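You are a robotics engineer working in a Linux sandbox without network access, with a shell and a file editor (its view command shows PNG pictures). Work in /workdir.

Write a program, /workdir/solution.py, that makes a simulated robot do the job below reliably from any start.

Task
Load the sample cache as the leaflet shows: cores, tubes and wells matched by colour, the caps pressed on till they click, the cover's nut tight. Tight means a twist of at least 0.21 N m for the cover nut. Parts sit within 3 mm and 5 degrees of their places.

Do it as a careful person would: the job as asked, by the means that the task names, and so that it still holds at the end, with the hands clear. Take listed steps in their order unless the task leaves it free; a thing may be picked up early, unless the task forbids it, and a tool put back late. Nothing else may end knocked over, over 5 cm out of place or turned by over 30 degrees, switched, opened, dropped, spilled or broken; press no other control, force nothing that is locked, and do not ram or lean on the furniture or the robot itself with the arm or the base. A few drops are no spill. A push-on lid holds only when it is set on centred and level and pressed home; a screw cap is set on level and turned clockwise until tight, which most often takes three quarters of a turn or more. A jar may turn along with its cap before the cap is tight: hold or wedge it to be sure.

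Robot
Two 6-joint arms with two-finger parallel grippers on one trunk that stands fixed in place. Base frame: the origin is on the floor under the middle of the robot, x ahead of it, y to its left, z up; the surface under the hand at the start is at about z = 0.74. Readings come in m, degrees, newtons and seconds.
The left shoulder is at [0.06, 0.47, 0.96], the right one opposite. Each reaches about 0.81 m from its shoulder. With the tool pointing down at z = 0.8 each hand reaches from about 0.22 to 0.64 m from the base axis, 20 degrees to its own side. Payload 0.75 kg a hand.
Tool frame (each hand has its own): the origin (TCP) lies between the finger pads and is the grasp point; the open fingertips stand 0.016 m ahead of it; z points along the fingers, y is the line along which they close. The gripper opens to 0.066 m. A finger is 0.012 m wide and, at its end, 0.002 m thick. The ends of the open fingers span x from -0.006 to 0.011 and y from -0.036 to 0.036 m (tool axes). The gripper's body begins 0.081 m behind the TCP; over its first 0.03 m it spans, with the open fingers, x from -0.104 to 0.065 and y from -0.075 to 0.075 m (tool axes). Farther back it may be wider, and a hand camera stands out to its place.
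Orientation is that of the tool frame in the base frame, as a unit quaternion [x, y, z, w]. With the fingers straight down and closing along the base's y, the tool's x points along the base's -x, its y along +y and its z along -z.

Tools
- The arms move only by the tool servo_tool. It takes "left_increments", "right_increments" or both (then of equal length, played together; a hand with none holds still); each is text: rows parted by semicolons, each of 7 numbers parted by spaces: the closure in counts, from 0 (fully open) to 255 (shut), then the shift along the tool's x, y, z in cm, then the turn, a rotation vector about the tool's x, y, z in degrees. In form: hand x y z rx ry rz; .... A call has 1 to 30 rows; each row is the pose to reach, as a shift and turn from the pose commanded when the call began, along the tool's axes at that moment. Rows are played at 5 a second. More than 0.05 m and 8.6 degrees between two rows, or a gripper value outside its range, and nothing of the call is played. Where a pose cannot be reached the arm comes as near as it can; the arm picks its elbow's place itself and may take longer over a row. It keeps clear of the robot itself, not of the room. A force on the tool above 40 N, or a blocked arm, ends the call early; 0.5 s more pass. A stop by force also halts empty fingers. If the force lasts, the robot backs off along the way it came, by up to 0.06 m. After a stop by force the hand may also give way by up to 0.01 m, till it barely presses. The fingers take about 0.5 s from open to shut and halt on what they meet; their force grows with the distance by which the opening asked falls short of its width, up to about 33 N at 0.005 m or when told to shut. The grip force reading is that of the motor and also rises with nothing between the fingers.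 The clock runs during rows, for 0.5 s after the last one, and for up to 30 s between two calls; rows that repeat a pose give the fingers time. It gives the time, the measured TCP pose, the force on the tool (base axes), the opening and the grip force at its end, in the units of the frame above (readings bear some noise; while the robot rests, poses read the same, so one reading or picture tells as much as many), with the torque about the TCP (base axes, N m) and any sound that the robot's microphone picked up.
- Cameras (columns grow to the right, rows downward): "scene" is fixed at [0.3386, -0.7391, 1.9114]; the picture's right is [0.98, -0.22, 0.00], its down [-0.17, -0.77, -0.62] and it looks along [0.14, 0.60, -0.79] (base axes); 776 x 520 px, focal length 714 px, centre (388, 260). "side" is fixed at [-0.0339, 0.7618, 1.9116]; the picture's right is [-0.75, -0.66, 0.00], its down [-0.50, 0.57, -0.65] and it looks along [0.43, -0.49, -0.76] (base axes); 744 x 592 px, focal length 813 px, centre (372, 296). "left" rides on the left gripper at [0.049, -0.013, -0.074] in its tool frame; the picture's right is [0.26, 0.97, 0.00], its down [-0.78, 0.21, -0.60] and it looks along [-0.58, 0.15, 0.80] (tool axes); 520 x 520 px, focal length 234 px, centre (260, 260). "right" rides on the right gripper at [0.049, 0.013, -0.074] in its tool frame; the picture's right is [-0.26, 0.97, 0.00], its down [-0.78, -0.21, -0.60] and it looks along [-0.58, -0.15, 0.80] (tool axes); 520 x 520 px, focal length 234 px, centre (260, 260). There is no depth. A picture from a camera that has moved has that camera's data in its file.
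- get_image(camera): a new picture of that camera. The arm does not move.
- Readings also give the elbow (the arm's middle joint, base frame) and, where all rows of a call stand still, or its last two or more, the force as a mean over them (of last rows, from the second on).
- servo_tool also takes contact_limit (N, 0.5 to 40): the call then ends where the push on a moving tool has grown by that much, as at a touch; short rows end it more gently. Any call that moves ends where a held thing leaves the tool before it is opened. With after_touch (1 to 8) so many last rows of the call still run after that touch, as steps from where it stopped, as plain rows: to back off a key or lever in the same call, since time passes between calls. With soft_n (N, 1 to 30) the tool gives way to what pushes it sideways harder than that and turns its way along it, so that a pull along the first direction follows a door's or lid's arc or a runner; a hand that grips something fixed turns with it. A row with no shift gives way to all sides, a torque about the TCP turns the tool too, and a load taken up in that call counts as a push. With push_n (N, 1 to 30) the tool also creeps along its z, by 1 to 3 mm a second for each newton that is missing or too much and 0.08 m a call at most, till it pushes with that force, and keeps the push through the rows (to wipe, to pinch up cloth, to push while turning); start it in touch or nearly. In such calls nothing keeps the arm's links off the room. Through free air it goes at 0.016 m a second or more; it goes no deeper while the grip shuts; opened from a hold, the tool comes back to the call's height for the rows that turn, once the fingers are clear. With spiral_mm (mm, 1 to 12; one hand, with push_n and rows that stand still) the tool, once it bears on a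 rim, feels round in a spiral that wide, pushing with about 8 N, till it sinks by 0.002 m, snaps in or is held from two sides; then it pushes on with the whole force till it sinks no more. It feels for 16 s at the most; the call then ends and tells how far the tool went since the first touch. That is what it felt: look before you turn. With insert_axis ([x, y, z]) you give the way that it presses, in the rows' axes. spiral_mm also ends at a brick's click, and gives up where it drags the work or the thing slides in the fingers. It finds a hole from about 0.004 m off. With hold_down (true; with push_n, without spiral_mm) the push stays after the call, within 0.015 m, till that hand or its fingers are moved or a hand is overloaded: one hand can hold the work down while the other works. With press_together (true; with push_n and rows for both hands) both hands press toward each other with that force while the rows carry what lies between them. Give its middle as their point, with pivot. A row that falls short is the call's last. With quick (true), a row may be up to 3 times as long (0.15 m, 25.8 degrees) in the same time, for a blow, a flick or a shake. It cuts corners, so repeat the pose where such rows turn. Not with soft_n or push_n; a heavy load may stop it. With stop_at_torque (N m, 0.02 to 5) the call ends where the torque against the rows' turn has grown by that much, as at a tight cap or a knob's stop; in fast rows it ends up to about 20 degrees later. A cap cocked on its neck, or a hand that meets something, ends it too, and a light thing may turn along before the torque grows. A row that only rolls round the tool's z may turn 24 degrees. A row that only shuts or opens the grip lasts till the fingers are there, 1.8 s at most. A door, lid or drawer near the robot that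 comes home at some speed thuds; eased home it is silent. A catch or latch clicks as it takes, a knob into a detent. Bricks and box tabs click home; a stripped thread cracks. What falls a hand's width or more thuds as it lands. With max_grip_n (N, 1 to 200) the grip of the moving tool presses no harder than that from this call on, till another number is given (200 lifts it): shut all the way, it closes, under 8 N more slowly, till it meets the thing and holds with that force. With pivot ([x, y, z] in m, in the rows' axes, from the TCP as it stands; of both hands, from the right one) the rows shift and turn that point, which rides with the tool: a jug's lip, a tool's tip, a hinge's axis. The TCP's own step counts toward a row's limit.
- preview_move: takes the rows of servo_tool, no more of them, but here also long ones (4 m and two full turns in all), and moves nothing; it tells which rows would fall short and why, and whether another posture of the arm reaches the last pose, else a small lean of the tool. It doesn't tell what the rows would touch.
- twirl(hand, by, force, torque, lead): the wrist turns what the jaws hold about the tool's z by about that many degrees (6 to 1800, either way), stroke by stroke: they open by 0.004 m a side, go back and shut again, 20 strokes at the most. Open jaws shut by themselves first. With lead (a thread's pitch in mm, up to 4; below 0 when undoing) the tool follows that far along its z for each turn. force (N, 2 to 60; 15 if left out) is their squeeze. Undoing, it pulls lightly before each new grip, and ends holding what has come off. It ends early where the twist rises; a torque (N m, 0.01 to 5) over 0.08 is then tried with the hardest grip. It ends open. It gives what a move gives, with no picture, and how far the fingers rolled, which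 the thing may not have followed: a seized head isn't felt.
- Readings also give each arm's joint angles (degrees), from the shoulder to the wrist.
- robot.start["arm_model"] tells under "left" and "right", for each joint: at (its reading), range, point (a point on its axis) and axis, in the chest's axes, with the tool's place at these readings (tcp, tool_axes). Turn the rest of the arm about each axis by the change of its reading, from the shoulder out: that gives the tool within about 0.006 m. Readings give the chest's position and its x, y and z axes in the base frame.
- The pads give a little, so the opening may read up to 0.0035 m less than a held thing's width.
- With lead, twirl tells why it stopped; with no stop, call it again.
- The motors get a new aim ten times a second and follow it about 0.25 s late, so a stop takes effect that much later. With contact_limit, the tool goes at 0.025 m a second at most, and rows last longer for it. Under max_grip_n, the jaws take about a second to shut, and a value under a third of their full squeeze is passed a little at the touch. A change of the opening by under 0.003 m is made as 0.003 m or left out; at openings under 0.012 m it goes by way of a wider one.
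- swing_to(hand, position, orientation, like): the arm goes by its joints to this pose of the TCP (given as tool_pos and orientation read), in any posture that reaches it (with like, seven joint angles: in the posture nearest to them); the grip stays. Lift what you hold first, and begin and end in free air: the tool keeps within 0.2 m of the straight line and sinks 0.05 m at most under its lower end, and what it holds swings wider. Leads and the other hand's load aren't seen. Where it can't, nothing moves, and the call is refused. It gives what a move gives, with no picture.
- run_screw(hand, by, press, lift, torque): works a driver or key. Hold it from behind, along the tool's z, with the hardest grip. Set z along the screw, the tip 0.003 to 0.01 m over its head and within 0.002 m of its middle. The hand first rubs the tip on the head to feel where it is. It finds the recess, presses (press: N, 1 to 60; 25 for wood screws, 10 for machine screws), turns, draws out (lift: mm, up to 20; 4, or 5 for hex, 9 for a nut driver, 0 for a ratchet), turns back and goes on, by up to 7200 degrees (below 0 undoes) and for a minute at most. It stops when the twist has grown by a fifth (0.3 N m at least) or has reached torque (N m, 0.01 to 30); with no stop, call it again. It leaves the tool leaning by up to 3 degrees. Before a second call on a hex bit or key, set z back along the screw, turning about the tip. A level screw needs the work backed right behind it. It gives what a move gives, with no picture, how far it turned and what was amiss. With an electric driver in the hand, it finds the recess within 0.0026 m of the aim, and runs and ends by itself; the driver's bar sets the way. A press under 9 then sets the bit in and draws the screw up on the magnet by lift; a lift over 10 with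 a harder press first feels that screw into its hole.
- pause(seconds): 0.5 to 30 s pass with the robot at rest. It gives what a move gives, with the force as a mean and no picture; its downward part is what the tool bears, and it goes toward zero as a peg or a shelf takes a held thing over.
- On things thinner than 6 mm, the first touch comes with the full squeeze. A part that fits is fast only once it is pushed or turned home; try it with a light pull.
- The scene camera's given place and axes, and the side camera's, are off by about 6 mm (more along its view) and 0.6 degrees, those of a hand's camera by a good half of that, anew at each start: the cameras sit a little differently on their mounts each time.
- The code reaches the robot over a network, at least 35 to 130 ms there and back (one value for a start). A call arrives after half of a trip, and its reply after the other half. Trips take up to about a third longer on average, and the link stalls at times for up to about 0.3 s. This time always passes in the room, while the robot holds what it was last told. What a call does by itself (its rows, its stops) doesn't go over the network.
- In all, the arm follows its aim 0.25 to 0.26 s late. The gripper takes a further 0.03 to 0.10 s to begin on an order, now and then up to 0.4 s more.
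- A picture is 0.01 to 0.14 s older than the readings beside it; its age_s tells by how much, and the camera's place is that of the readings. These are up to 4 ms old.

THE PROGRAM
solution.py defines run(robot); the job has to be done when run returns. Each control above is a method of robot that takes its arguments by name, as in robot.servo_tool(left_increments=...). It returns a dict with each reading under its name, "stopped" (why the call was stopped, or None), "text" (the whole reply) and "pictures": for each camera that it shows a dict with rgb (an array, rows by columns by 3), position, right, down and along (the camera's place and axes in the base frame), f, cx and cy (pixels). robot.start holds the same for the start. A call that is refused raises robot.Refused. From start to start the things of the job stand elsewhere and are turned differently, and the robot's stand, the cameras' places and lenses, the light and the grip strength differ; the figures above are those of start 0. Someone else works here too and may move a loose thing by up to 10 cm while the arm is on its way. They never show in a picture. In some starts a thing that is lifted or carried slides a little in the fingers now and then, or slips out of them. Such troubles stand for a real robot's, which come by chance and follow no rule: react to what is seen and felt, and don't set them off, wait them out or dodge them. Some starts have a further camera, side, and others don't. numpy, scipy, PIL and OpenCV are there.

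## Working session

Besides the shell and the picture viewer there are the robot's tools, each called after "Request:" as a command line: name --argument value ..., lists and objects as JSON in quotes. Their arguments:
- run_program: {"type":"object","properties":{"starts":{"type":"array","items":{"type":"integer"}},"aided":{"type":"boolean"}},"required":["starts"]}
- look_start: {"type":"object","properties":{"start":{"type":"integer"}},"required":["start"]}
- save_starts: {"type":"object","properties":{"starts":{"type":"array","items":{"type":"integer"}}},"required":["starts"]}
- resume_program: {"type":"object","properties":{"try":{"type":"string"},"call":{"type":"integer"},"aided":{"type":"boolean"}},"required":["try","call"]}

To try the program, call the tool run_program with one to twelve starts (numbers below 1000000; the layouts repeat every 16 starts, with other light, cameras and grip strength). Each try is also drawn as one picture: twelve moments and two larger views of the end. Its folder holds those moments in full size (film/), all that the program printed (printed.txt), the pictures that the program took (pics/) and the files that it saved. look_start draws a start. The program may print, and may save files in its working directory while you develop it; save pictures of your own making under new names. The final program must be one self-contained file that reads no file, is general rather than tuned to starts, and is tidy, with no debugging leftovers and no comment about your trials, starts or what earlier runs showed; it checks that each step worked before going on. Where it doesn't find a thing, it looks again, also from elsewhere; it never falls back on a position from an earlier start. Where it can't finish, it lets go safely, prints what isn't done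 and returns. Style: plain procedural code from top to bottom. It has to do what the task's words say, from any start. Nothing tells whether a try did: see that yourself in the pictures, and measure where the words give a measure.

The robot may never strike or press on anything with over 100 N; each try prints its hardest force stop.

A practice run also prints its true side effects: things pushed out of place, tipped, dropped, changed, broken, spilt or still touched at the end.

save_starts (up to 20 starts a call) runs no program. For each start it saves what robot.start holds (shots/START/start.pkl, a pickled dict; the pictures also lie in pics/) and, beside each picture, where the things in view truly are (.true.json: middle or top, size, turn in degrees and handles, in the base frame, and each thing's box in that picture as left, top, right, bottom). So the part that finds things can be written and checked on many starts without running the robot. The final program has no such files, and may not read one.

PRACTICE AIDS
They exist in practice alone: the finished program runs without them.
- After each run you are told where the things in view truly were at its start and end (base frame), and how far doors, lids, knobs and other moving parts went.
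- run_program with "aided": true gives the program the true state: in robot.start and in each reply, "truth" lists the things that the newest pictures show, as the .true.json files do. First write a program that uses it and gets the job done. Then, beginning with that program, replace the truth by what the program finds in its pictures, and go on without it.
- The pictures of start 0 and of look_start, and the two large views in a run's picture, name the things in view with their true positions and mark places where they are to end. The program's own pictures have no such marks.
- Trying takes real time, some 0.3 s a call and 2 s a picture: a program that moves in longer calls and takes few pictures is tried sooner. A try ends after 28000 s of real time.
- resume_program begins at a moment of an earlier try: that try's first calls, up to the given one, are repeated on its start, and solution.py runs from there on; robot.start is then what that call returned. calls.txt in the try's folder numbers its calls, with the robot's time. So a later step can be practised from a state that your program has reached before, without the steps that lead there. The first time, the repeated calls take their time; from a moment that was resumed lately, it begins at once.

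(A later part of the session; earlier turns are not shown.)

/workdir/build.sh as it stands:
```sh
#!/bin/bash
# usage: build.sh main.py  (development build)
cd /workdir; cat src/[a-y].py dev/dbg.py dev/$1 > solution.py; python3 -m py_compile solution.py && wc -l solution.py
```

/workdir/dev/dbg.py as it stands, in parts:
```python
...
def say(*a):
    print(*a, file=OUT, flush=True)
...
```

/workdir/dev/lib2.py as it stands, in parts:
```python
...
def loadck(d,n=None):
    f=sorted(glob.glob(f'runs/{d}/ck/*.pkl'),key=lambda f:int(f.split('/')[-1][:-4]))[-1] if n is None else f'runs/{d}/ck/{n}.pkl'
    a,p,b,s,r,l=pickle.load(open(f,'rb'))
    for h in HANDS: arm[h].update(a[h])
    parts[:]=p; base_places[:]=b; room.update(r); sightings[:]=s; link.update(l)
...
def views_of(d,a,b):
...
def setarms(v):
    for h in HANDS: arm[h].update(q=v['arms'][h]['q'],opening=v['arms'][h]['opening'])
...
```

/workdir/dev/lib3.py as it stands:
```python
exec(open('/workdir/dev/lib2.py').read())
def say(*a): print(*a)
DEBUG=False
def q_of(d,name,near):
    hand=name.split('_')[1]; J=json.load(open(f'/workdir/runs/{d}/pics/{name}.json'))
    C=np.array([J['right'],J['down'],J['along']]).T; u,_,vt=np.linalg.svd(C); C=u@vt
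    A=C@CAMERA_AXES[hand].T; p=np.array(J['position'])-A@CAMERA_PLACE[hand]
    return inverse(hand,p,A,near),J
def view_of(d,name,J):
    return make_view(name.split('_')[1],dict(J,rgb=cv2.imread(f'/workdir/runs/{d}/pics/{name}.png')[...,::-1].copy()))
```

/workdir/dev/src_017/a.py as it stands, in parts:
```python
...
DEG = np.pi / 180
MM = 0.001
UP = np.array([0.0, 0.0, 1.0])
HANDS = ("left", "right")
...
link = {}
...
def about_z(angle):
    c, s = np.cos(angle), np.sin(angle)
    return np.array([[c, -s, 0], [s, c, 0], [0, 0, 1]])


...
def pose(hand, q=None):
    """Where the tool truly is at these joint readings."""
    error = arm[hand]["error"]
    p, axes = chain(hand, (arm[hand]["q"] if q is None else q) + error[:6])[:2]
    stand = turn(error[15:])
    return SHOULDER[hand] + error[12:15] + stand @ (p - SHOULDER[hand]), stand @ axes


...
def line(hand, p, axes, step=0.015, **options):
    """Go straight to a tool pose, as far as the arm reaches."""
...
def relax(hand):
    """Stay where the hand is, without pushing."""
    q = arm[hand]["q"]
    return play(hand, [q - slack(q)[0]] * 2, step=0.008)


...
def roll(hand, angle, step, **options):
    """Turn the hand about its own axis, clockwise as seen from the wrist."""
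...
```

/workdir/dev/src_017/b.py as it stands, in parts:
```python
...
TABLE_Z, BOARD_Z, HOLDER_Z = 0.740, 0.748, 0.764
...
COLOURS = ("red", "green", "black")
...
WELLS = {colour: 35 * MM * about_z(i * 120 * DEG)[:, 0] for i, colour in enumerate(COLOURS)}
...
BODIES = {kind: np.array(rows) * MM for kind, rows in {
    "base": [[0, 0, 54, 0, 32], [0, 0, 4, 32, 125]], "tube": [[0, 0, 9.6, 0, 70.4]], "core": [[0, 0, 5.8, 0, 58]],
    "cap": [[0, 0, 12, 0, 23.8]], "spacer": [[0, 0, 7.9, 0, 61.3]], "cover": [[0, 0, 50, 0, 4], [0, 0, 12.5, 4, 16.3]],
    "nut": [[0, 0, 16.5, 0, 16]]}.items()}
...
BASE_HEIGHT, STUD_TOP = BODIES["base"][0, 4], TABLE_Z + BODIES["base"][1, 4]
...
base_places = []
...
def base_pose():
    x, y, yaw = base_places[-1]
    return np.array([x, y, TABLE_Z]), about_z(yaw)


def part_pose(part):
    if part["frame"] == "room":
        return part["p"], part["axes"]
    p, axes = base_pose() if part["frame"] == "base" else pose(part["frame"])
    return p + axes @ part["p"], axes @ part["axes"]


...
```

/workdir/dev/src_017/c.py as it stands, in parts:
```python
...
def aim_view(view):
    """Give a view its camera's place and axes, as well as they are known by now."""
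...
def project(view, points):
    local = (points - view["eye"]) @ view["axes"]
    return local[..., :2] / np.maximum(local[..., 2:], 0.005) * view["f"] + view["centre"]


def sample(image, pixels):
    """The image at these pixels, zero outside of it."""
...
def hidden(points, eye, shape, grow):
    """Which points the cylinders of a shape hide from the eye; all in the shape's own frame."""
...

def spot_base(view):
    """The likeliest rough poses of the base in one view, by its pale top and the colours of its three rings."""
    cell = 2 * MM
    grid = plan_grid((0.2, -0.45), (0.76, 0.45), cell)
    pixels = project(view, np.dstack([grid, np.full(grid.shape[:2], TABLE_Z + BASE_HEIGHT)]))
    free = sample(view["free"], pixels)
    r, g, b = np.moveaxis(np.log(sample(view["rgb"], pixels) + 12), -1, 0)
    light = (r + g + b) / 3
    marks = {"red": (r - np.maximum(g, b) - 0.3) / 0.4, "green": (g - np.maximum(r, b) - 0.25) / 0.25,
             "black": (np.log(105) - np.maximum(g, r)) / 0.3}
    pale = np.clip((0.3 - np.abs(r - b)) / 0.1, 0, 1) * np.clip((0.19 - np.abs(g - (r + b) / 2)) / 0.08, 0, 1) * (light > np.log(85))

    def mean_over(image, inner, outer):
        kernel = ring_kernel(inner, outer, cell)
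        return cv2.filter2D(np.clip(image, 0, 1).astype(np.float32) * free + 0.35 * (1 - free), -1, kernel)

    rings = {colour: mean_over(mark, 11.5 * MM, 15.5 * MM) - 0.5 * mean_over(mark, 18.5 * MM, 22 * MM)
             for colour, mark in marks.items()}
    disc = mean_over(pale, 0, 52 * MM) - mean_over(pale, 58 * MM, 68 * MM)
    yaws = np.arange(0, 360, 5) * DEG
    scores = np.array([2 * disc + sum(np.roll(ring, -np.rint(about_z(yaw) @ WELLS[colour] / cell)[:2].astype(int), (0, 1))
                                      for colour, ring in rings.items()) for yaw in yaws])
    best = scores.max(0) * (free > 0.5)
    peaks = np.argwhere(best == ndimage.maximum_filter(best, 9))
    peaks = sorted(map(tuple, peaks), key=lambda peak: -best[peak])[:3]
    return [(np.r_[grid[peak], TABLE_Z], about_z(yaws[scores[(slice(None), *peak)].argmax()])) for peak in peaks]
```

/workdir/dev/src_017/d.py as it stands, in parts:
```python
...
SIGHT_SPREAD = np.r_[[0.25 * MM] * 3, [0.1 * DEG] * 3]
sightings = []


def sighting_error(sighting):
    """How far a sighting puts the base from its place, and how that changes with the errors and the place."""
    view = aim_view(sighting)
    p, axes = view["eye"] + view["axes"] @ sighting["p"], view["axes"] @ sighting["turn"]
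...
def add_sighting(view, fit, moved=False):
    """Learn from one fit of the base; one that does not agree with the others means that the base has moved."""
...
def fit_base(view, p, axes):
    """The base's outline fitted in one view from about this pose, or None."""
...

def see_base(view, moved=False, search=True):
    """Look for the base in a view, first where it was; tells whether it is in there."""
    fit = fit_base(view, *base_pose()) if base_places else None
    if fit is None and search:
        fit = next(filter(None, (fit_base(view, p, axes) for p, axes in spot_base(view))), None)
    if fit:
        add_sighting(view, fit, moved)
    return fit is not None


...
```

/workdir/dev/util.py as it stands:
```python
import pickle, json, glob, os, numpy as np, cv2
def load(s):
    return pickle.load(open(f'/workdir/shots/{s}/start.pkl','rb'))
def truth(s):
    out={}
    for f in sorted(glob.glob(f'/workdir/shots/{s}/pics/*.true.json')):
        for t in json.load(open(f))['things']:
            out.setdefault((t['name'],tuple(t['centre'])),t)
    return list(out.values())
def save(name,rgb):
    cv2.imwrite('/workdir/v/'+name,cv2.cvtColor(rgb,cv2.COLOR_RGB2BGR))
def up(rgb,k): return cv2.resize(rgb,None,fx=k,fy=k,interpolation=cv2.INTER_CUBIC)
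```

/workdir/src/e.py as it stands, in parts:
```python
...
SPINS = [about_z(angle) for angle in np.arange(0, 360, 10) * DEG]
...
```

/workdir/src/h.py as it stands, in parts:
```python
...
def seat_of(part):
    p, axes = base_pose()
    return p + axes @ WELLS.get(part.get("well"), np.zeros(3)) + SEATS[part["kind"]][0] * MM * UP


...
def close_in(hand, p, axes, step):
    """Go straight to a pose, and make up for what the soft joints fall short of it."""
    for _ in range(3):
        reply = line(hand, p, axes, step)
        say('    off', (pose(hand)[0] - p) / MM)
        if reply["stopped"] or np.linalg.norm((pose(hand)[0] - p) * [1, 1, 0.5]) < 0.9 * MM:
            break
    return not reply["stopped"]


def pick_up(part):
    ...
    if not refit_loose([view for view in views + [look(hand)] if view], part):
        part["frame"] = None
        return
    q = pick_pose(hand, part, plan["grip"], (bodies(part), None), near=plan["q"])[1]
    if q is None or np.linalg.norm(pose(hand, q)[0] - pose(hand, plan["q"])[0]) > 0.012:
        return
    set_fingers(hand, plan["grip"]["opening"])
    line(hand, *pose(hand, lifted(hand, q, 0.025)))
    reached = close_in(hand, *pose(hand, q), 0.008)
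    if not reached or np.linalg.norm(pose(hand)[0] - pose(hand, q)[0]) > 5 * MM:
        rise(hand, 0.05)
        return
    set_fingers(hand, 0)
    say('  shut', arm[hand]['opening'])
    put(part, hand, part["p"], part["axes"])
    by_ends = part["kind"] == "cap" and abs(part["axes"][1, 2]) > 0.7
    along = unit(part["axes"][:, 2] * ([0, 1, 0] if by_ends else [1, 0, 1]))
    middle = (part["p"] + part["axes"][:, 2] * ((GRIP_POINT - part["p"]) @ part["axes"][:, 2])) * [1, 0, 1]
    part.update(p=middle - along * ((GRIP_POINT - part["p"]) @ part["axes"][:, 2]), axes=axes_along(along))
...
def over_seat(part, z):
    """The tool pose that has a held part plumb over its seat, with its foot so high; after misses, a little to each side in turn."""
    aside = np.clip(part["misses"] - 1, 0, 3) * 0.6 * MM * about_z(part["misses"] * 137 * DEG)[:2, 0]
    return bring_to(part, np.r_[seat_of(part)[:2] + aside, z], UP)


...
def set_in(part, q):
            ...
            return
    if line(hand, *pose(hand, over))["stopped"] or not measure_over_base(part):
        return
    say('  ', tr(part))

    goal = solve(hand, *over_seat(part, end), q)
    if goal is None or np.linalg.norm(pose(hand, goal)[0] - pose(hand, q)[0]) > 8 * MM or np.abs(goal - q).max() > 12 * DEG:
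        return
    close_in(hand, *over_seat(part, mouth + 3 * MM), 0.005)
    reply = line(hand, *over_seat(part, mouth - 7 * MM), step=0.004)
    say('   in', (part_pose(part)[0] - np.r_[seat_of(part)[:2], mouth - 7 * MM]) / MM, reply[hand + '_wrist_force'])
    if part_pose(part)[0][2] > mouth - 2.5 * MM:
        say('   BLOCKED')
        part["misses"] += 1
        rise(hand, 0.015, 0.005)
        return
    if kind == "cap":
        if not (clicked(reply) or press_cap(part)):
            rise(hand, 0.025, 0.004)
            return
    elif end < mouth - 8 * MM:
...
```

```bash
cd /workdir; cat > dev/t67.py <<'E'
import re,glob,numpy as np
first=[];last=[]
for f in sorted(glob.glob('runs/0[12]*/out.txt')):
    if f[5:8]<'013' or '024_start828' in f: continue
    L=open(f).read().split('\n'); grp=[]
    for i,l in enumerate(L):
        if l.startswith('    off'):
            grp.append(np.array([float(x) for x in re.findall(r'-?\d+\.?\d*',l)]))
        elif grp and not l.startswith('  >'):
            kind=l.split()[0] if l.split() else ''
            first.append((np.linalg.norm(grp[0]*[1,1,.5]),f[5:-8],i,kind)); last.append((np.linalg.norm(grp[-1]),f[5:-8],i,kind)); grp=[]
print(len(first)); print([(round(a,1),*b) for a,*b in sorted(first)[-14:]]); print([(round(a,1),*b) for a,*b in sorted(last)[-14:]])
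print([(round(a,1),*b) for a,*b in sorted(l for l in last if l[3]=='in')[-10:]])
E
python3 dev/t67.py
```

```text
1411
[(np.float64(4.3), '017_start819', 364, 'in'), (np.float64(4.4), '017_start819', 409, 'in'), (np.float64(4.5), '017_start819', 536, 'in'), (np.float64(4.6), '017_start819', 564, 'in'), (np.float64(4.8), '017_start819', 333, 'in'), (np.float64(5.2), '017_start814', 112, 'in'), (np.float64(5.2), '017_start819', 464, 'in'), (np.float64(5.3), '017_start819', 289, 'in'), (np.float64(5.6), '017_start819', 322, 'in'), (np.float64(5.7), '017_start819', 311, 'in'), (np.float64(5.8), '017_start819', 547, 'in'), (np.float64(5.8), '017_start819', 492, 'in'), (np.float64(5.9), '017_start819', 375, 'in'), (np.float64(18.6), '013_start2', 79, 'in')]
[(np.float64(7.3), '017_start819', 475, 'in'), (np.float64(7.3), '017_start819', 453, 'in'), (np.float64(7.4), '017_start819', 564, 'in'), (np.float64(7.5), '017_start819', 375, 'in'), (np.float64(7.6), '017_start819', 333, 'in'), (np.float64(7.7), '017_start819', 311, 'in'), (np.float64(7.7), '017_start819', 492, 'in'), (np.float64(7.9), '017_start819', 536, 'in'), (np.float64(7.9), '017_start819', 398, 'in'), (np.float64(8.0), '017_start814', 112, 'in'), (np.float64(8.1), '017_start819', 547, 'in'), (np.float64(8.1), '017_start819', 322, 'in'), (np.float64(8.4), '017_start819', 464, 'in'), (np.float64(28.8), '013_start2', 79, 'in')]
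[(np.float64(7.6), '017_start819', 333, 'in'), (np.float64(7.7), '017_start819', 311, 'in'), (np.float64(7.7), '017_start819', 492, 'in'), (np.float64(7.9), '017_start819', 536, 'in'), (np.float64(7.9), '017_start819', 398, 'in'), (np.float64(8.0), '017_start814', 112, 'in'), (np.float64(8.1), '017_start819', 547, 'in'), (np.float64(8.1), '017_start819', 322, 'in'), (np.float64(8.4), '017_start819', 464, 'in'), (np.float64(28.8), '013_start2', 79, 'in')]
```

```bash
cd /workdir; sed -n 68,95p runs/013_start2/out.txt | cut -c1-200; echo ......; sed -n 280,330p runs/017_start819/out.txt | cut -c1-200; echo .....;  sed -n 100,125p runs/017_start814/out.txt | cut -c1-200; cat >> dev/t67.py <<'E'
ok=[l for l in last if l[1] not in('017_start819','017_start814','013_start2')]
print([(round(float(a),1),*b) for a,*b in sorted(ok)[-10:]])
E
python3 dev/t67.py | tail -1
```

```text
  refit 0.73 [(0.81, 0.75, array([ 0.69, -0.31, -0.77]), array([0., 0., 1.])), (0.81, 0.75, array([ 0.9 , -0.3 , -1.19]), array([ 0., -0.,  1.]))]
    off [ 0.58 -0.26  1.24]
  shut 0.0108
== core red left call 339
  > 343 servo_tool ['right hand out of reach, approached as far as the arm can: row 5 (row 5: the arm would meet the other arm; short by 0.007 m and 3.0 degrees)']
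  ! 344 servo_tool stopped in row 6 (right hand): the force on the tool passed its limit at 40 N (the readings are from after the stop); the commanded pose is now the measured one
  base True 2 [-0.2   0.56 -0.21]
  held 0 0.95 96 0.86 0.86 [-0.36  0.32 -1.62] [-0.31  0.23  0.03]
   truth [ 0.5 -0.3 -0.4] tilt 3 z [0.85, 0.909] base [0.288, 0.001] 73.0
    off [ -1.59 -13.97  24.3 ]
    off [ -4.6  -13.78  24.74]
    off [ -4.8  -13.68  24.92]
   in [  0.19 -22.51  32.51] [2.4, -6.8, 9.1]
   BLOCKED
== core red left call 351
  base True 2 [ 0.08 -0.25 -0.02]
  held 0 0.91 75 0.81 0.81 [ 0.47 -0.35 -0.52] [ 0.25  0.08 -0.02]
   truth [ 0.5 -0.2 -1.2] tilt 0 z [0.831, 0.889] base [0.288, 0.001] 73.0
    off [0.75 0.27 0.46]
   in [ 0.34  1.27 -0.66] [2.5, -7.7, 0.8]
   end [-1.32  0.75 -2.76] [-0.4, 0.4, -2.2]
  seated? 0.89 20 [-0.06  0.01 -0.79] [0.6, 0.22, 0.25, 0.29, 0.29, 0.22]
  seated? 0.73 22 [-0.05  0.01 -0.72] [0.5, 0.24, 0.14, 0.14, 0.11, 0.14]
   truth [-0.   0.1  0. ] tilt 0 z [0.77, 0.828] base [0.288, 0.001] 73.0
== core red base call 368
== core black room call 368
  plan left [-22.04  37.3   84.21  -1.01  55.8   -4.12] lean 5 score 5.4
  refit 0.81 [(0.81, 0.75, array([ 0.13, -0.18, -1.35]), array([ 0., -0.,  1.])), (0.83, 0.76, array([ 0.46, -0.14, -2.17]), array([ 0., -0.,  1.]))]
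......
   BLOCKED
== cap None right call 1004
  base right 2 [0.46 0.17 0.  ]
    line up right [ 0.06 -0.1   0.19]
    line up left [ 0.42  0.8  -0.04]
  held 1 0.78 69 0.66 0.51 [ 0.04  0.09 -0.33] [-0.18  0.8   0.02]
   truth [ 0.4 -0.5 -0.4] tilt 178 z [0.829, 0.854] base [0.31, 0.004] -111.0
    off [1.27 3.9  6.81]
    off [0.66 2.47 6.45]
    off [0.77 2.07 6.41]
   in [ 2.47  4.91 16.44] [-4.0, -6.0, 10.9]
   BLOCKED
== cap None right call 1014
  base right 2 [-0.17 -0.05 -0.08]
    line up right [ 0.02 -0.06  0.28]
    line up left [ 0.36  0.81 -0.12]
  held 0 0.93 73 0.9 0.9 [-0.01  0.05 -0.16] [ 0.09  0.92 -0.03]
   truth [ 0.2 -0.6  0. ] tilt 178 z [0.83, 0.855] base [0.31, 0.004] -111.0
    off [0.35 1.92 6.79]
    off [0.62 2.66 6.85]
    off [0.63 2.24 6.87]
   in [ 3.06  6.25 16.29] [-0.6, -1.3, 12.5]
   BLOCKED
== cap None right call 1024
  base right 2 [ 0.07 -0.27  0.01]
    line up right [ 0.03 -0.09  0.46]
    line up left [-0.77  1.25  0.46]
  held 0 0.71 75 0.73 0.73 [ 0.32  0.1  -0.95] [-0.24  1.05  0.04]
   truth [ 0.3 -0.  -0.7] tilt 177 z [0.83, 0.856] base [0.31, 0.004] -111.0
    off [2.77 3.54 7.17]
    off [2.18 2.91 6.89]
    off [1.76 2.94 6.9 ]
   in [ 1.98  6.01 16.91] [-2.5, -3.0, 12.7]
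   BLOCKED
== cap None right call 1034
  base right 2 [-0.09  0.08 -0.1 ]
    line up right [ 0.02 -0.08  0.36]
    line up left [-0.33  1.56  0.66]
  held 0 0.72 75 0.72 0.72 [ 0.27  0.1  -0.38] [-0.37  1.3   0.07]
   truth [ 0.3  0.5 -1.1] tilt 177 z [0.829, 0.855] base [0.31, 0.004] -111.0
    off [0.19 4.31 7.26]
    off [0.48 3.3  7.36]
    off [0.4  3.28 7.44]
   in [ 3.26  5.61 17.44] [-1.4, -3.4, 13.6]
   BLOCKED
== cap None right call 1044
  base right 2 [-0.23  0.07  0.06]
    line up right [ 0.   -0.06  0.19]
    line up left [0.43 1.05 1.09]
  held 1 0.77 77 0.73 0.71 [-0.03  0.05  0.48] [-0.    0.76 -0.02]
   truth [ 0.4 -0.4 -0.8] tilt 178 z [0.828, 0.853] base [0.31, 0.004] -111.0
.....
    off [-1.35  0.45  0.19]
    off [-0.56 -0.06  0.39]
  shut 0.0107
  NOTE test release core black 0.002 496
== core black left call 498
  base left 2 [ 0.11 -0.12  0.04]
    line up left [-0.01  0.03 -0.18]
    line up right [0.5  0.2  0.09]
  held 5 0.42 92 0.48 0.24 [ 9.02 -0.22  1.24] [-0.07  6.25  0.05]
   truth [ -2.5   0.1 -11.6] tilt 6 z [0.82, 0.88] base [0.303, 0.003] -126.0
    off [ 0.46 -3.17  8.07]
    off [ 0.14 -2.67  7.68]
    off [ 0.34 -2.67  7.58]
   in [ 4.98 -7.72 15.91] [0.4, -0.8, 8.6]
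   BLOCKED
== core black left call 512
  base left 2 [ 0.33 -0.06  0.08]
    line up left [ 0.02  0.02 -0.31]
    line up right [ 0.22 -0.1   0.37]
  held 12 0.49 111 0.65 0.34 [16.25 -1.04 -0.15] [ 0.31 17.03  0.12]
   truth [-2.3  1.2 -5.9] tilt 19 z [0.819, 0.879] base [0.303, 0.003] -126.0
== core black left call 517
  base left 2 [ 0.38 -0.3  -0.25]
    line up left [0.05 0.03 0.24]
    line up right [ 0.79 -0.4  -0.43]
  held 10 0.5 113 0.66 0.56 [ 7.8  -0.14 -2.8 ] [ 0.01 10.53  0.02]
[(3.0, '014_start7', 112, 'shut'), (3.0, '013_start1', 118, 'shut'), (3.1, '016_start4170', 281, 'stroke'), (3.6, '023_start824', 52, 'shut'), (3.7, '024_start822', 240, 'shut'), (3.8, '014_start9', 27, 'shut'), (3.9, '014_start6', 41, 'shut'), (4.5, '023_start824', 127, 'in'), (4.8, '018_start816', 29, 'shut'), (6.0, '023_start828', 192, '==')]
```

```bash
cd /workdir; cp -r src dev/src_024; python3 - <<'E'
import re
def sub(f,a,b):
    s=open(f).read(); assert s.count(a)==1,(f,a,s.count(a)); open(f,'w').write(s.replace(a,b))
# colours of the rings as one helper
sub('src/c.py','''def spot_base(view):''','''def ring_marks(rgb):
    """How far these colours are those of the base's red, green and black ring."""
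    r, g, b = np.moveaxis(np.log(rgb + 12), -1, 0)
    return np.clip([(r - np.maximum(g, b) - 0.3) / 0.4, (g - np.maximum(r, b) - 0.25) / 0.25,
                    (np.log(105) - np.maximum(g, r)) / 0.3], 0, 1)


def spot_base(view):''')
sub('src/c.py','''    free = sample(view["free"], pixels)
    r, g, b = np.moveaxis(np.log(sample(view["rgb"], pixels) + 12), -1, 0)
    light = (r + g + b) / 3
    marks = {"red": (r - np.maximum(g, b) - 0.3) / 0.4, "green": (g - np.maximum(r, b) - 0.25) / 0.25,
             "black": (np.log(105) - np.maximum(g, r)) / 0.3}
''','''    free, rgb = sample(view["free"], pixels), sample(view["rgb"], pixels)
    r, g, b = np.moveaxis(np.log(rgb + 12), -1, 0)
    light = (r + g + b) / 3
''')
sub('src/c.py','np.clip(image, 0, 1).astype(np.float32) * free','image.astype(np.float32) * free')
sub('src/c.py','for colour, mark in marks.items()}','for colour, mark in zip(COLOURS, ring_marks(rgb))}')
sub('src/d.py','''sightings = []
''','''sightings = []

# All that may stand on the base and hide its rings.
LOADED = np.array([[*well[:2] / MM, *size] for well in WELLS.values() for size in ((10.5, 32, 67), (12.5, 67, 92))]
                  + [[0, 0, 9, 32, 110], [0, 0, 17, 97, 135]]) * MM
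''')
sub('src/d.py','''def see_base(view, moved=False, search=True):''','''def turn_by_colour(view, fit):
    """The base's outline fits in three turns: the axes for the one that its rings tell, or if they don't, for the last known."""
    rings = np.array([well + radius * MM * spin[:, 0] + BASE_HEIGHT * UP
                      for well in WELLS.values() for spin in SPINS for radius in (12.5, 15)])
    points = fit["p"] + rings @ fit["axes"].T
    pixels = project(view, points)
    shown = sample(view["free"], pixels) > 0.99
    held = [(BODIES[part["kind"]][-1:], *part_pose(part), 2 * MM) for part in parts if part["frame"] in HANDS]
    for body, p, axes, grow in held + [(LOADED, fit["p"], fit["axes"], 0)]:
        shown &= ~hidden((points - p) @ axes, (view["eye"] - p) @ axes, body, grow)
    red, green, _ = (ring_marks(sample(view["rgb"], pixels)) * shown).reshape(3, 3, -1).sum(2) / (shown.reshape(3, -1).sum(1) + 10)
    turns = np.array([fit["axes"] @ about_z(i * 120 * DEG) for i in range(3)])
    known = base_pose()[1] if base_places else fit["axes"]
    return turns[np.argmax(red + np.roll(green, -1) + 0.3 * (turns[:, :, 0] @ known[:, 0] > 0.5))]


def see_base(view, moved=False, search=True):''')
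sub('src/d.py','''        add_sighting(view, fit, moved)
    return fit is not None''','''        axes = turn_by_colour(view, fit)
        if axes[:, 0] @ fit['axes'][:, 0] < 0.5: say('  NOTE base turn put right', link['robot'].n)
        add_sighting(view, dict(fit, axes=axes), moved)
    return fit is not None''')
sub('src/d.py','''        axes = turn_by_colour(view, fit)
        if axes[:, 0] @ fit['axes'][:, 0] < 0.5: say('  NOTE base turn put right', link['robot'].n)
        add_sighting(view, dict(fit, axes=axes), moved)
''','''        if turn_by_colour(view, fit)[:, 0] @ fit['axes'][:, 0] < 0.5: say('  NOTE base turn put right', link['robot'].n)
        add_sighting(view, dict(fit, axes=turn_by_colour(view, fit)), moved)
''')
sub('src/h.py','''    """Go straight to a pose, and make up for what the soft joints fall short of it."""
    for _ in range(3):
        reply = line(hand, p, axes, step)
        say('    off', (pose(hand)[0] - p) / MM)
        if reply["stopped"] or np.linalg.norm((pose(hand)[0] - p) * [1, 1, 0.5]) < 0.9 * MM:
            break
    return not reply["stopped"]
''','''    """Go straight to a pose, and make up for what the soft joints fall short of it; tells whether nothing was in the way."""
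    for _ in range(3):
        stopped = line(hand, p, axes, step)["stopped"]
        off = pose(hand)[0] - p
        say('    off', off / MM)
        if stopped or not 0.9 * MM < np.linalg.norm(off * [1, 1, 0.5]) < 7 * MM:
            break
    return not stopped and np.linalg.norm(off) < 5 * MM
''')
sub('src/h.py','''    reached = close_in(hand, *pose(hand, q), 0.008)
    if not reached or np.linalg.norm(pose(hand)[0] - pose(hand, q)[0]) > 5 * MM:
''','''    if not close_in(hand, *pose(hand, q), 0.008):
''')
sub('src/h.py','''    close_in(hand, *over_seat(part, mouth + 3 * MM), 0.005)
    reply = line(hand, *over_seat(part, mouth - 7 * MM), step=0.004)
    say('   in', (part_pose(part)[0] - np.r_[seat_of(part)[:2], mouth - 7 * MM]) / MM, reply[hand + '_wrist_force'])
    if part_pose(part)[0][2] > mouth - 2.5 * MM:
''','''    free = close_in(hand, *over_seat(part, mouth + 3 * MM), 0.005)
    reply = line(hand, *over_seat(part, mouth - 7 * MM), step=0.004) if free else relax(hand)
    say('   in', (part_pose(part)[0] - np.r_[seat_of(part)[:2], mouth - 7 * MM]) / MM, reply[hand + '_wrist_force'])
    if not free or part_pose(part)[0][2] > mouth - 2.5 * MM:
''')
E
cat dev/lib2.py | head -60; grep -n "def loadck" -A12 dev/lib*.py; grep -n "def views_of" -A16 dev/lib*.py
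```

```text
exec(open('/workdir/dev/lib.py').read())
def loadck(d,n=None):
    f=sorted(glob.glob(f'runs/{d}/ck/*.pkl'),key=lambda f:int(f.split('/')[-1][:-4]))[-1] if n is None else f'runs/{d}/ck/{n}.pkl'
    a,p,b,s,r,l=pickle.load(open(f,'rb'))
    for h in HANDS: arm[h].update(a[h])
    parts[:]=p; base_places[:]=b; room.update(r); sightings[:]=s; link.update(l)
def resid(s):
    v=aim_view(s); p,A=v['eye']+v['axes']@s['p'],v['axes']@s['turn']; x,y,yaw=base_places[s['place']]
    return (p-[x,y,TABLE_Z])/MM,turn_vector(A@about_z(-yaw))/DEG,sighting_error(s)[0]
def views_of(d,a,b):
    keep=[dict(arm[h]) for h in HANDS],base_places[:]
    L,err,bp,_=loadlog(d); files={c:sorted(glob.glob(f'/workdir/runs/{d}/pics/*_{c}.png'),key=lambda f:int(f.split('/')[-1].split('_')[0]))[1:] for c in HANDS}; out=[]
    for n,name,kw,r,st in L:
        for c,P in r['pictures'].items():
            if c in HANDS:
                fn=files[c].pop(0)
                if a<=n<=b:
                    for h in HANDS: arm[h].update(q=st[h]['q'],opening=st[h]['opening'])
                    v=make_view(c,dict(P,rgb=cv2.imread(fn)[...,::-1].copy())); v.update(n=n,arms=st,truth=r.get('truth')); out.append(v)
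    return out
def setarms(v):
    for h in HANDS: arm[h].update(q=v['arms'][h]['q'],opening=v['arms'][h]['opening'])
def draw(v,shape,p,A,im=None,col=(0,255,255)):
    im=bgr(v) if im is None else im
    P=p+outline(shape,(v['eye']-p)@A,.003)[0]@A.T
    for u in project(v,P): cv2.circle(im,tuple(np.rint(u).astype(int)),0,col,1)
    return im
dev/lib2.py:2:def loadck(d,n=None):
dev/lib2.py-3-    f=sorted(glob.glob(f'runs/{d}/ck/*.pkl'),key=lambda f:int(f.split('/')[-1][:-4]))[-1] if n is None else f'runs/{d}/ck/{n}.pkl'
dev/lib2.py-4-    a,p,b,s,r,l=pickle.load(open(f,'rb'))
dev/lib2.py-5-    for h in HANDS: arm[h].update(a[h])
dev/lib2.py-6-    parts[:]=p; base_places[:]=b; room.update(r); sightings[:]=s; link.update(l)
dev/lib2.py-7-def resid(s):
dev/lib2.py-8-    v=aim_view(s); p,A=v['eye']+v['axes']@s['p'],v['axes']@s['turn']; x,y,yaw=base_places[s['place']]
dev/lib2.py-9-    return (p-[x,y,TABLE_Z])/MM,turn_vector(A@about_z(-yaw))/DEG,sighting_error(s)[0]
dev/lib2.py-10-def views_of(d,a,b):
dev/lib2.py-11-    keep=[dict(arm[h]) for h in HANDS],base_places[:]
dev/lib2.py-12-    L,err,bp,_=loadlog(d); files={c:sorted(glob.glob(f'/workdir/runs/{d}/pics/*_{c}.png'),key=lambda f:int(f.split('/')[-1].split('_')[0]))[1:] for c in HANDS}; out=[]
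dev/lib2.py-13-    for n,name,kw,r,st in L:
dev/lib2.py-14-        for c,P in r['pictures'].items():
dev/lib2.py:10:def views_of(d,a,b):
dev/lib2.py-11-    keep=[dict(arm[h]) for h in HANDS],base_places[:]
dev/lib2.py-12-    L,err,bp,_=loadlog(d); files={c:sorted(glob.glob(f'/workdir/runs/{d}/pics/*_{c}.png'),key=lambda f:int(f.split('/')[-1].split('_')[0]))[1:] for c in HANDS}; out=[]
dev/lib2.py-13-    for n,name,kw,r,st in L:
dev/lib2.py-14-        for c,P in r['pictures'].items():
dev/lib2.py-15-            if c in HANDS:
dev/lib2.py-16-                fn=files[c].pop(0)
dev/lib2.py-17-                if a<=n<=b:
dev/lib2.py-18-                    for h in HANDS: arm[h].update(q=st[h]['q'],opening=st[h]['opening'])
dev/lib2.py-19-                    v=make_view(c,dict(P,rgb=cv2.imread(fn)[...,::-1].copy())); v.update(n=n,arms=st,truth=r.get('truth')); out.append(v)
dev/lib2.py-20-    return out
dev/lib2.py-21-def setarms(v):
dev/lib2.py-22-    for h in HANDS: arm[h].update(q=v['arms'][h]['q'],opening=v['arms'][h]['opening'])
dev/lib2.py-23-def draw(v,shape,p,A,im=None,col=(0,255,255)):
dev/lib2.py-24-    im=bgr(v) if im is None else im
dev/lib2.py-25-    P=p+outline(shape,(v['eye']-p)@A,.003)[0]@A.T
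dev/lib2.py-26-    for u in project(v,P): cv2.circle(im,tuple(np.rint(u).astype(int)),0,col,1)
```

```bash
cd /workdir; export OMP_NUM_THREADS=1 OPENBLAS_NUM_THREADS=1; head -12 dev/lib.py; cat > dev/t68.py <<'E'
exec(open('/workdir/dev/lib3.py').read())
import os,sys
say=lambda *a:None
yaw=lambda A:np.arctan2(A[1,0],A[0,0])/DEG
if len(sys.argv)==1:
    d='024_start828'; loadck(d,259); V=views_of(d,259,268); loadck(d,259)
    for v in V:
        setarms(v); aim_view(v); f=fit_base(v,*base_pose()) or next(filter(None,(fit_base(v,p,A) for p,A in spot_base(v))),None)
        print(v['n'],v['hand'],'known',round(base_places[-1][2]/DEG),f and (round(yaw(f['axes'])),round(yaw(turn_by_colour(v,f)))))
    sys.exit()
for d in sys.argv[1:]:
    cks=sorted(int(f[:-4]) for f in os.listdir(f'runs/{d}/ck')); loadck(d,cks[0]); V=views_of(d,0,10**6); cur=None; n=bad=healed=0
    for v in V:
        k=max([c for c in cks if c<v['n']],default=cks[0])
        if k!=cur: loadck(d,k); cur=k; last=list(base_places)
        setarms(v); aim_view(v)
        for b in ([last[-1]] if v['n']>cks[0] else [last[0],last[-1]]):
            p,A=np.r_[b[:2],TABLE_Z],about_z(b[2])
            if np.abs(project(v,p)-v['centre']).max()>330: continue
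            f=fit_base(v,p,A)
            if f:
                n+=1
                for i in range(3):
                    base_places[-1]=b
                    g=dict(f,axes=f['axes']@about_z(i*120*DEG))
                    if turn_by_colour(v,g)[:,0]@A[:,0]<.9: bad+=1; print('BAD',d,v['n'],i)
                base_places[-1]=b+[0,0,120*DEG]; healed+=turn_by_colour(v,f)[:,0]@A[:,0]>.9; base_places[-1]=last[-1]
                break
    print(d,n,'bad',bad,'healed',healed,flush=True)
E
python3 dev/t68.py; nproc; ls runs | grep -E '^(014|022|023|024)' | grep -v 024_start828 | xargs -P 4 -n 3 python3 dev/t68.py
```

```text
import pickle,sys,time,glob,json
for _n in sorted(glob.glob('/workdir/src/[a-y].py')): exec(compile(open(_n).read(),_n,'exec'))
sys.path.insert(0,'/workdir/dev'); from plot import grid as gridim, plot
np.set_printoptions(precision=2,suppress=True,linewidth=200)
def loadlog(d): return pickle.load(open(f'/workdir/runs/{d}/log.pkl','rb'))
def logviews(d,hand=None):
    L,err,bp,keep=loadlog(d)
    if len(err['left'])==12:
        C=pickle.load(open('/workdir/dev/cal18.pkl','rb'))[d]; err,bp=C['err'],C['bp']
    for h in HANDS: arm[h]['error']=err[h]
    base_places[:]=bp; out=[]; files={c:sorted(glob.glob(f'/workdir/runs/{d}/pics/*_{c}.png'),key=lambda f:int(f.split('/')[-1].split('_')[0]))[1:] for c in HANDS}
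    for n,name,kw,r,a in L:
263 left known 121 (-119, 121)
267 right known 121 (121, 121)
268 left known 121 (121, 121)
1
014_start13 83 bad 0 healed 75
014_start7 80 bad 0 healed 70
014_start10 81 bad 0 healed 74
014_start3 96 bad 0 healed 89
014_start8 83 bad 0 healed 68
014_start11 80 bad 0 healed 66
014_start5 78 bad 0 healed 69
014_start14 96 bad 0 healed 76
014_start9 83 bad 0 healed 75
014_start12 81 bad 0 healed 70
014_start6 83 bad 0 healed 69
014_start15 81 bad 0 healed 65
022_start819 94 bad 0 healed 83
023_start822 107 bad 0 healed 97
023_start825 105 bad 0 healed 77
023_start828 104 bad 0 healed 84
022_start820 92 bad 0 healed 74
023_start823 103 bad 0 healed 78
024_start822 85 bad 0 healed 75
023_start826 101 bad 0 healed 85
023_start821 108 bad 0 healed 97
023_start827 101 bad 0 healed 80
023_start824 111 bad 0 healed 86
```

```bash
cd /workdir; ./build.sh m7.py
```

```text
1904 solution.py
```

Request:
run_program --starts '[828]' --aided true

```text
start 828: the program ran to its end; ended at 1141 s after 867 calls; force stops 0; side effects: none; picture: runs/025_start828/film.png
truly, at the start (base frame, m): cache base middle [0.508, 0.096, 0.803], turned -86.0 degrees; black tube middle [0.659, 0.335, 0.75], turned 84.0 degrees; black basalt core middle [0.518, 0.283, 0.777], turned 84.0 degrees; red tube middle [0.584, 0.276, 0.783], turned 84.0 degrees; red sandstone core middle [0.513, 0.228, 0.777], turned 84.0 degrees; green tube middle [0.666, 0.271, 0.75], turned 94.0 degrees; green olivine core middle [0.524, 0.337, 0.777], turned 84.0 degrees; brass spacer middle [0.593, -0.068, 0.778], turned -32.0 degrees; cache cover middle [0.665, -0.179, 0.756], turned 89.0 degrees; seal cap middle [0.544, -0.036, 0.76], turned 62.0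 degrees; seal cap middle [0.453, -0.062, 0.752], turned -53.0 degrees; seal cap middle [0.545, -0.114, 0.76], turned 162.0 degrees; cover nut middle [0.54, -0.218, 0.756], turned -60.0 degrees; core holder middle [0.551, 0.279, 0.752], turned -96.0 degrees; blue t-shirt middle [0.526, -0.377, 0.768], its own corners (two of the hem, then the upper outer ends) [[0.548, -0.295, 0.742], [0.625, -0.46, 0.749], [0.503, -0.434, 0.741], [0.509, -0.35, 0.741]], the middle of its top edge [0.506, -0.442, 0.743], 20% lying open
truly, at the end (base frame, m): cache base middle [0.312, 0.006, 0.803], turned -69.0 degrees; black tube middle [0.344, 0.018, 0.783], turned -60.0 degrees; black basalt core middle [0.344, 0.018, 0.799], turned -14.0 degrees; red tube middle [0.285, 0.028, 0.783], turned 34.0 degrees; red sandstone core middle [0.285, 0.027, 0.799], turned 48.0 degrees; green tube middle [0.306, -0.029, 0.783], turned -58.0 degrees; green olivine core middle [0.306, -0.028, 0.799], turned 42.0 degrees; brass spacer middle [0.312, 0.006, 0.802], turned -89.0 degrees; cache cover middle [0.312, 0.006, 0.841], turned 91.0 degrees; seal cap middle [0.306, -0.029, 0.82], turned 53.0 degrees; seal cap middle [0.285, 0.028, 0.82], turned -96.0 degrees; seal cap middle [0.344, 0.018, 0.82], turned 167.0 degrees; cover nut middle [0.312, 0.006, 0.858], turned -102.0 degrees; blue t-shirt middle [0.526, -0.377, 0.768], its own corners (two of the hem, then the upper outer ends) [[0.548, -0.295, 0.742], [0.625, -0.46, 0.749], [0.503, -0.434, 0.741], [0.509, -0.35, 0.741]], the middle of its top edge [0.506, -0.442, 0.743], 20% lying open; core holder middle [0.55, 0.28, 0.752], turned -96.0 degrees; blue t-shirt middle [0.539, 0.511, 0.769], its own corners (two of the hem, then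 the upper outer ends) [[0.641, 0.463, 0.742], [0.543, 0.574, 0.741], [0.543, 0.553, 0.76], [0.576, 0.431, 0.741]], the middle of its top edge [0.472, 0.533, 0.745], 21% lying open
RESULT 0.49
```

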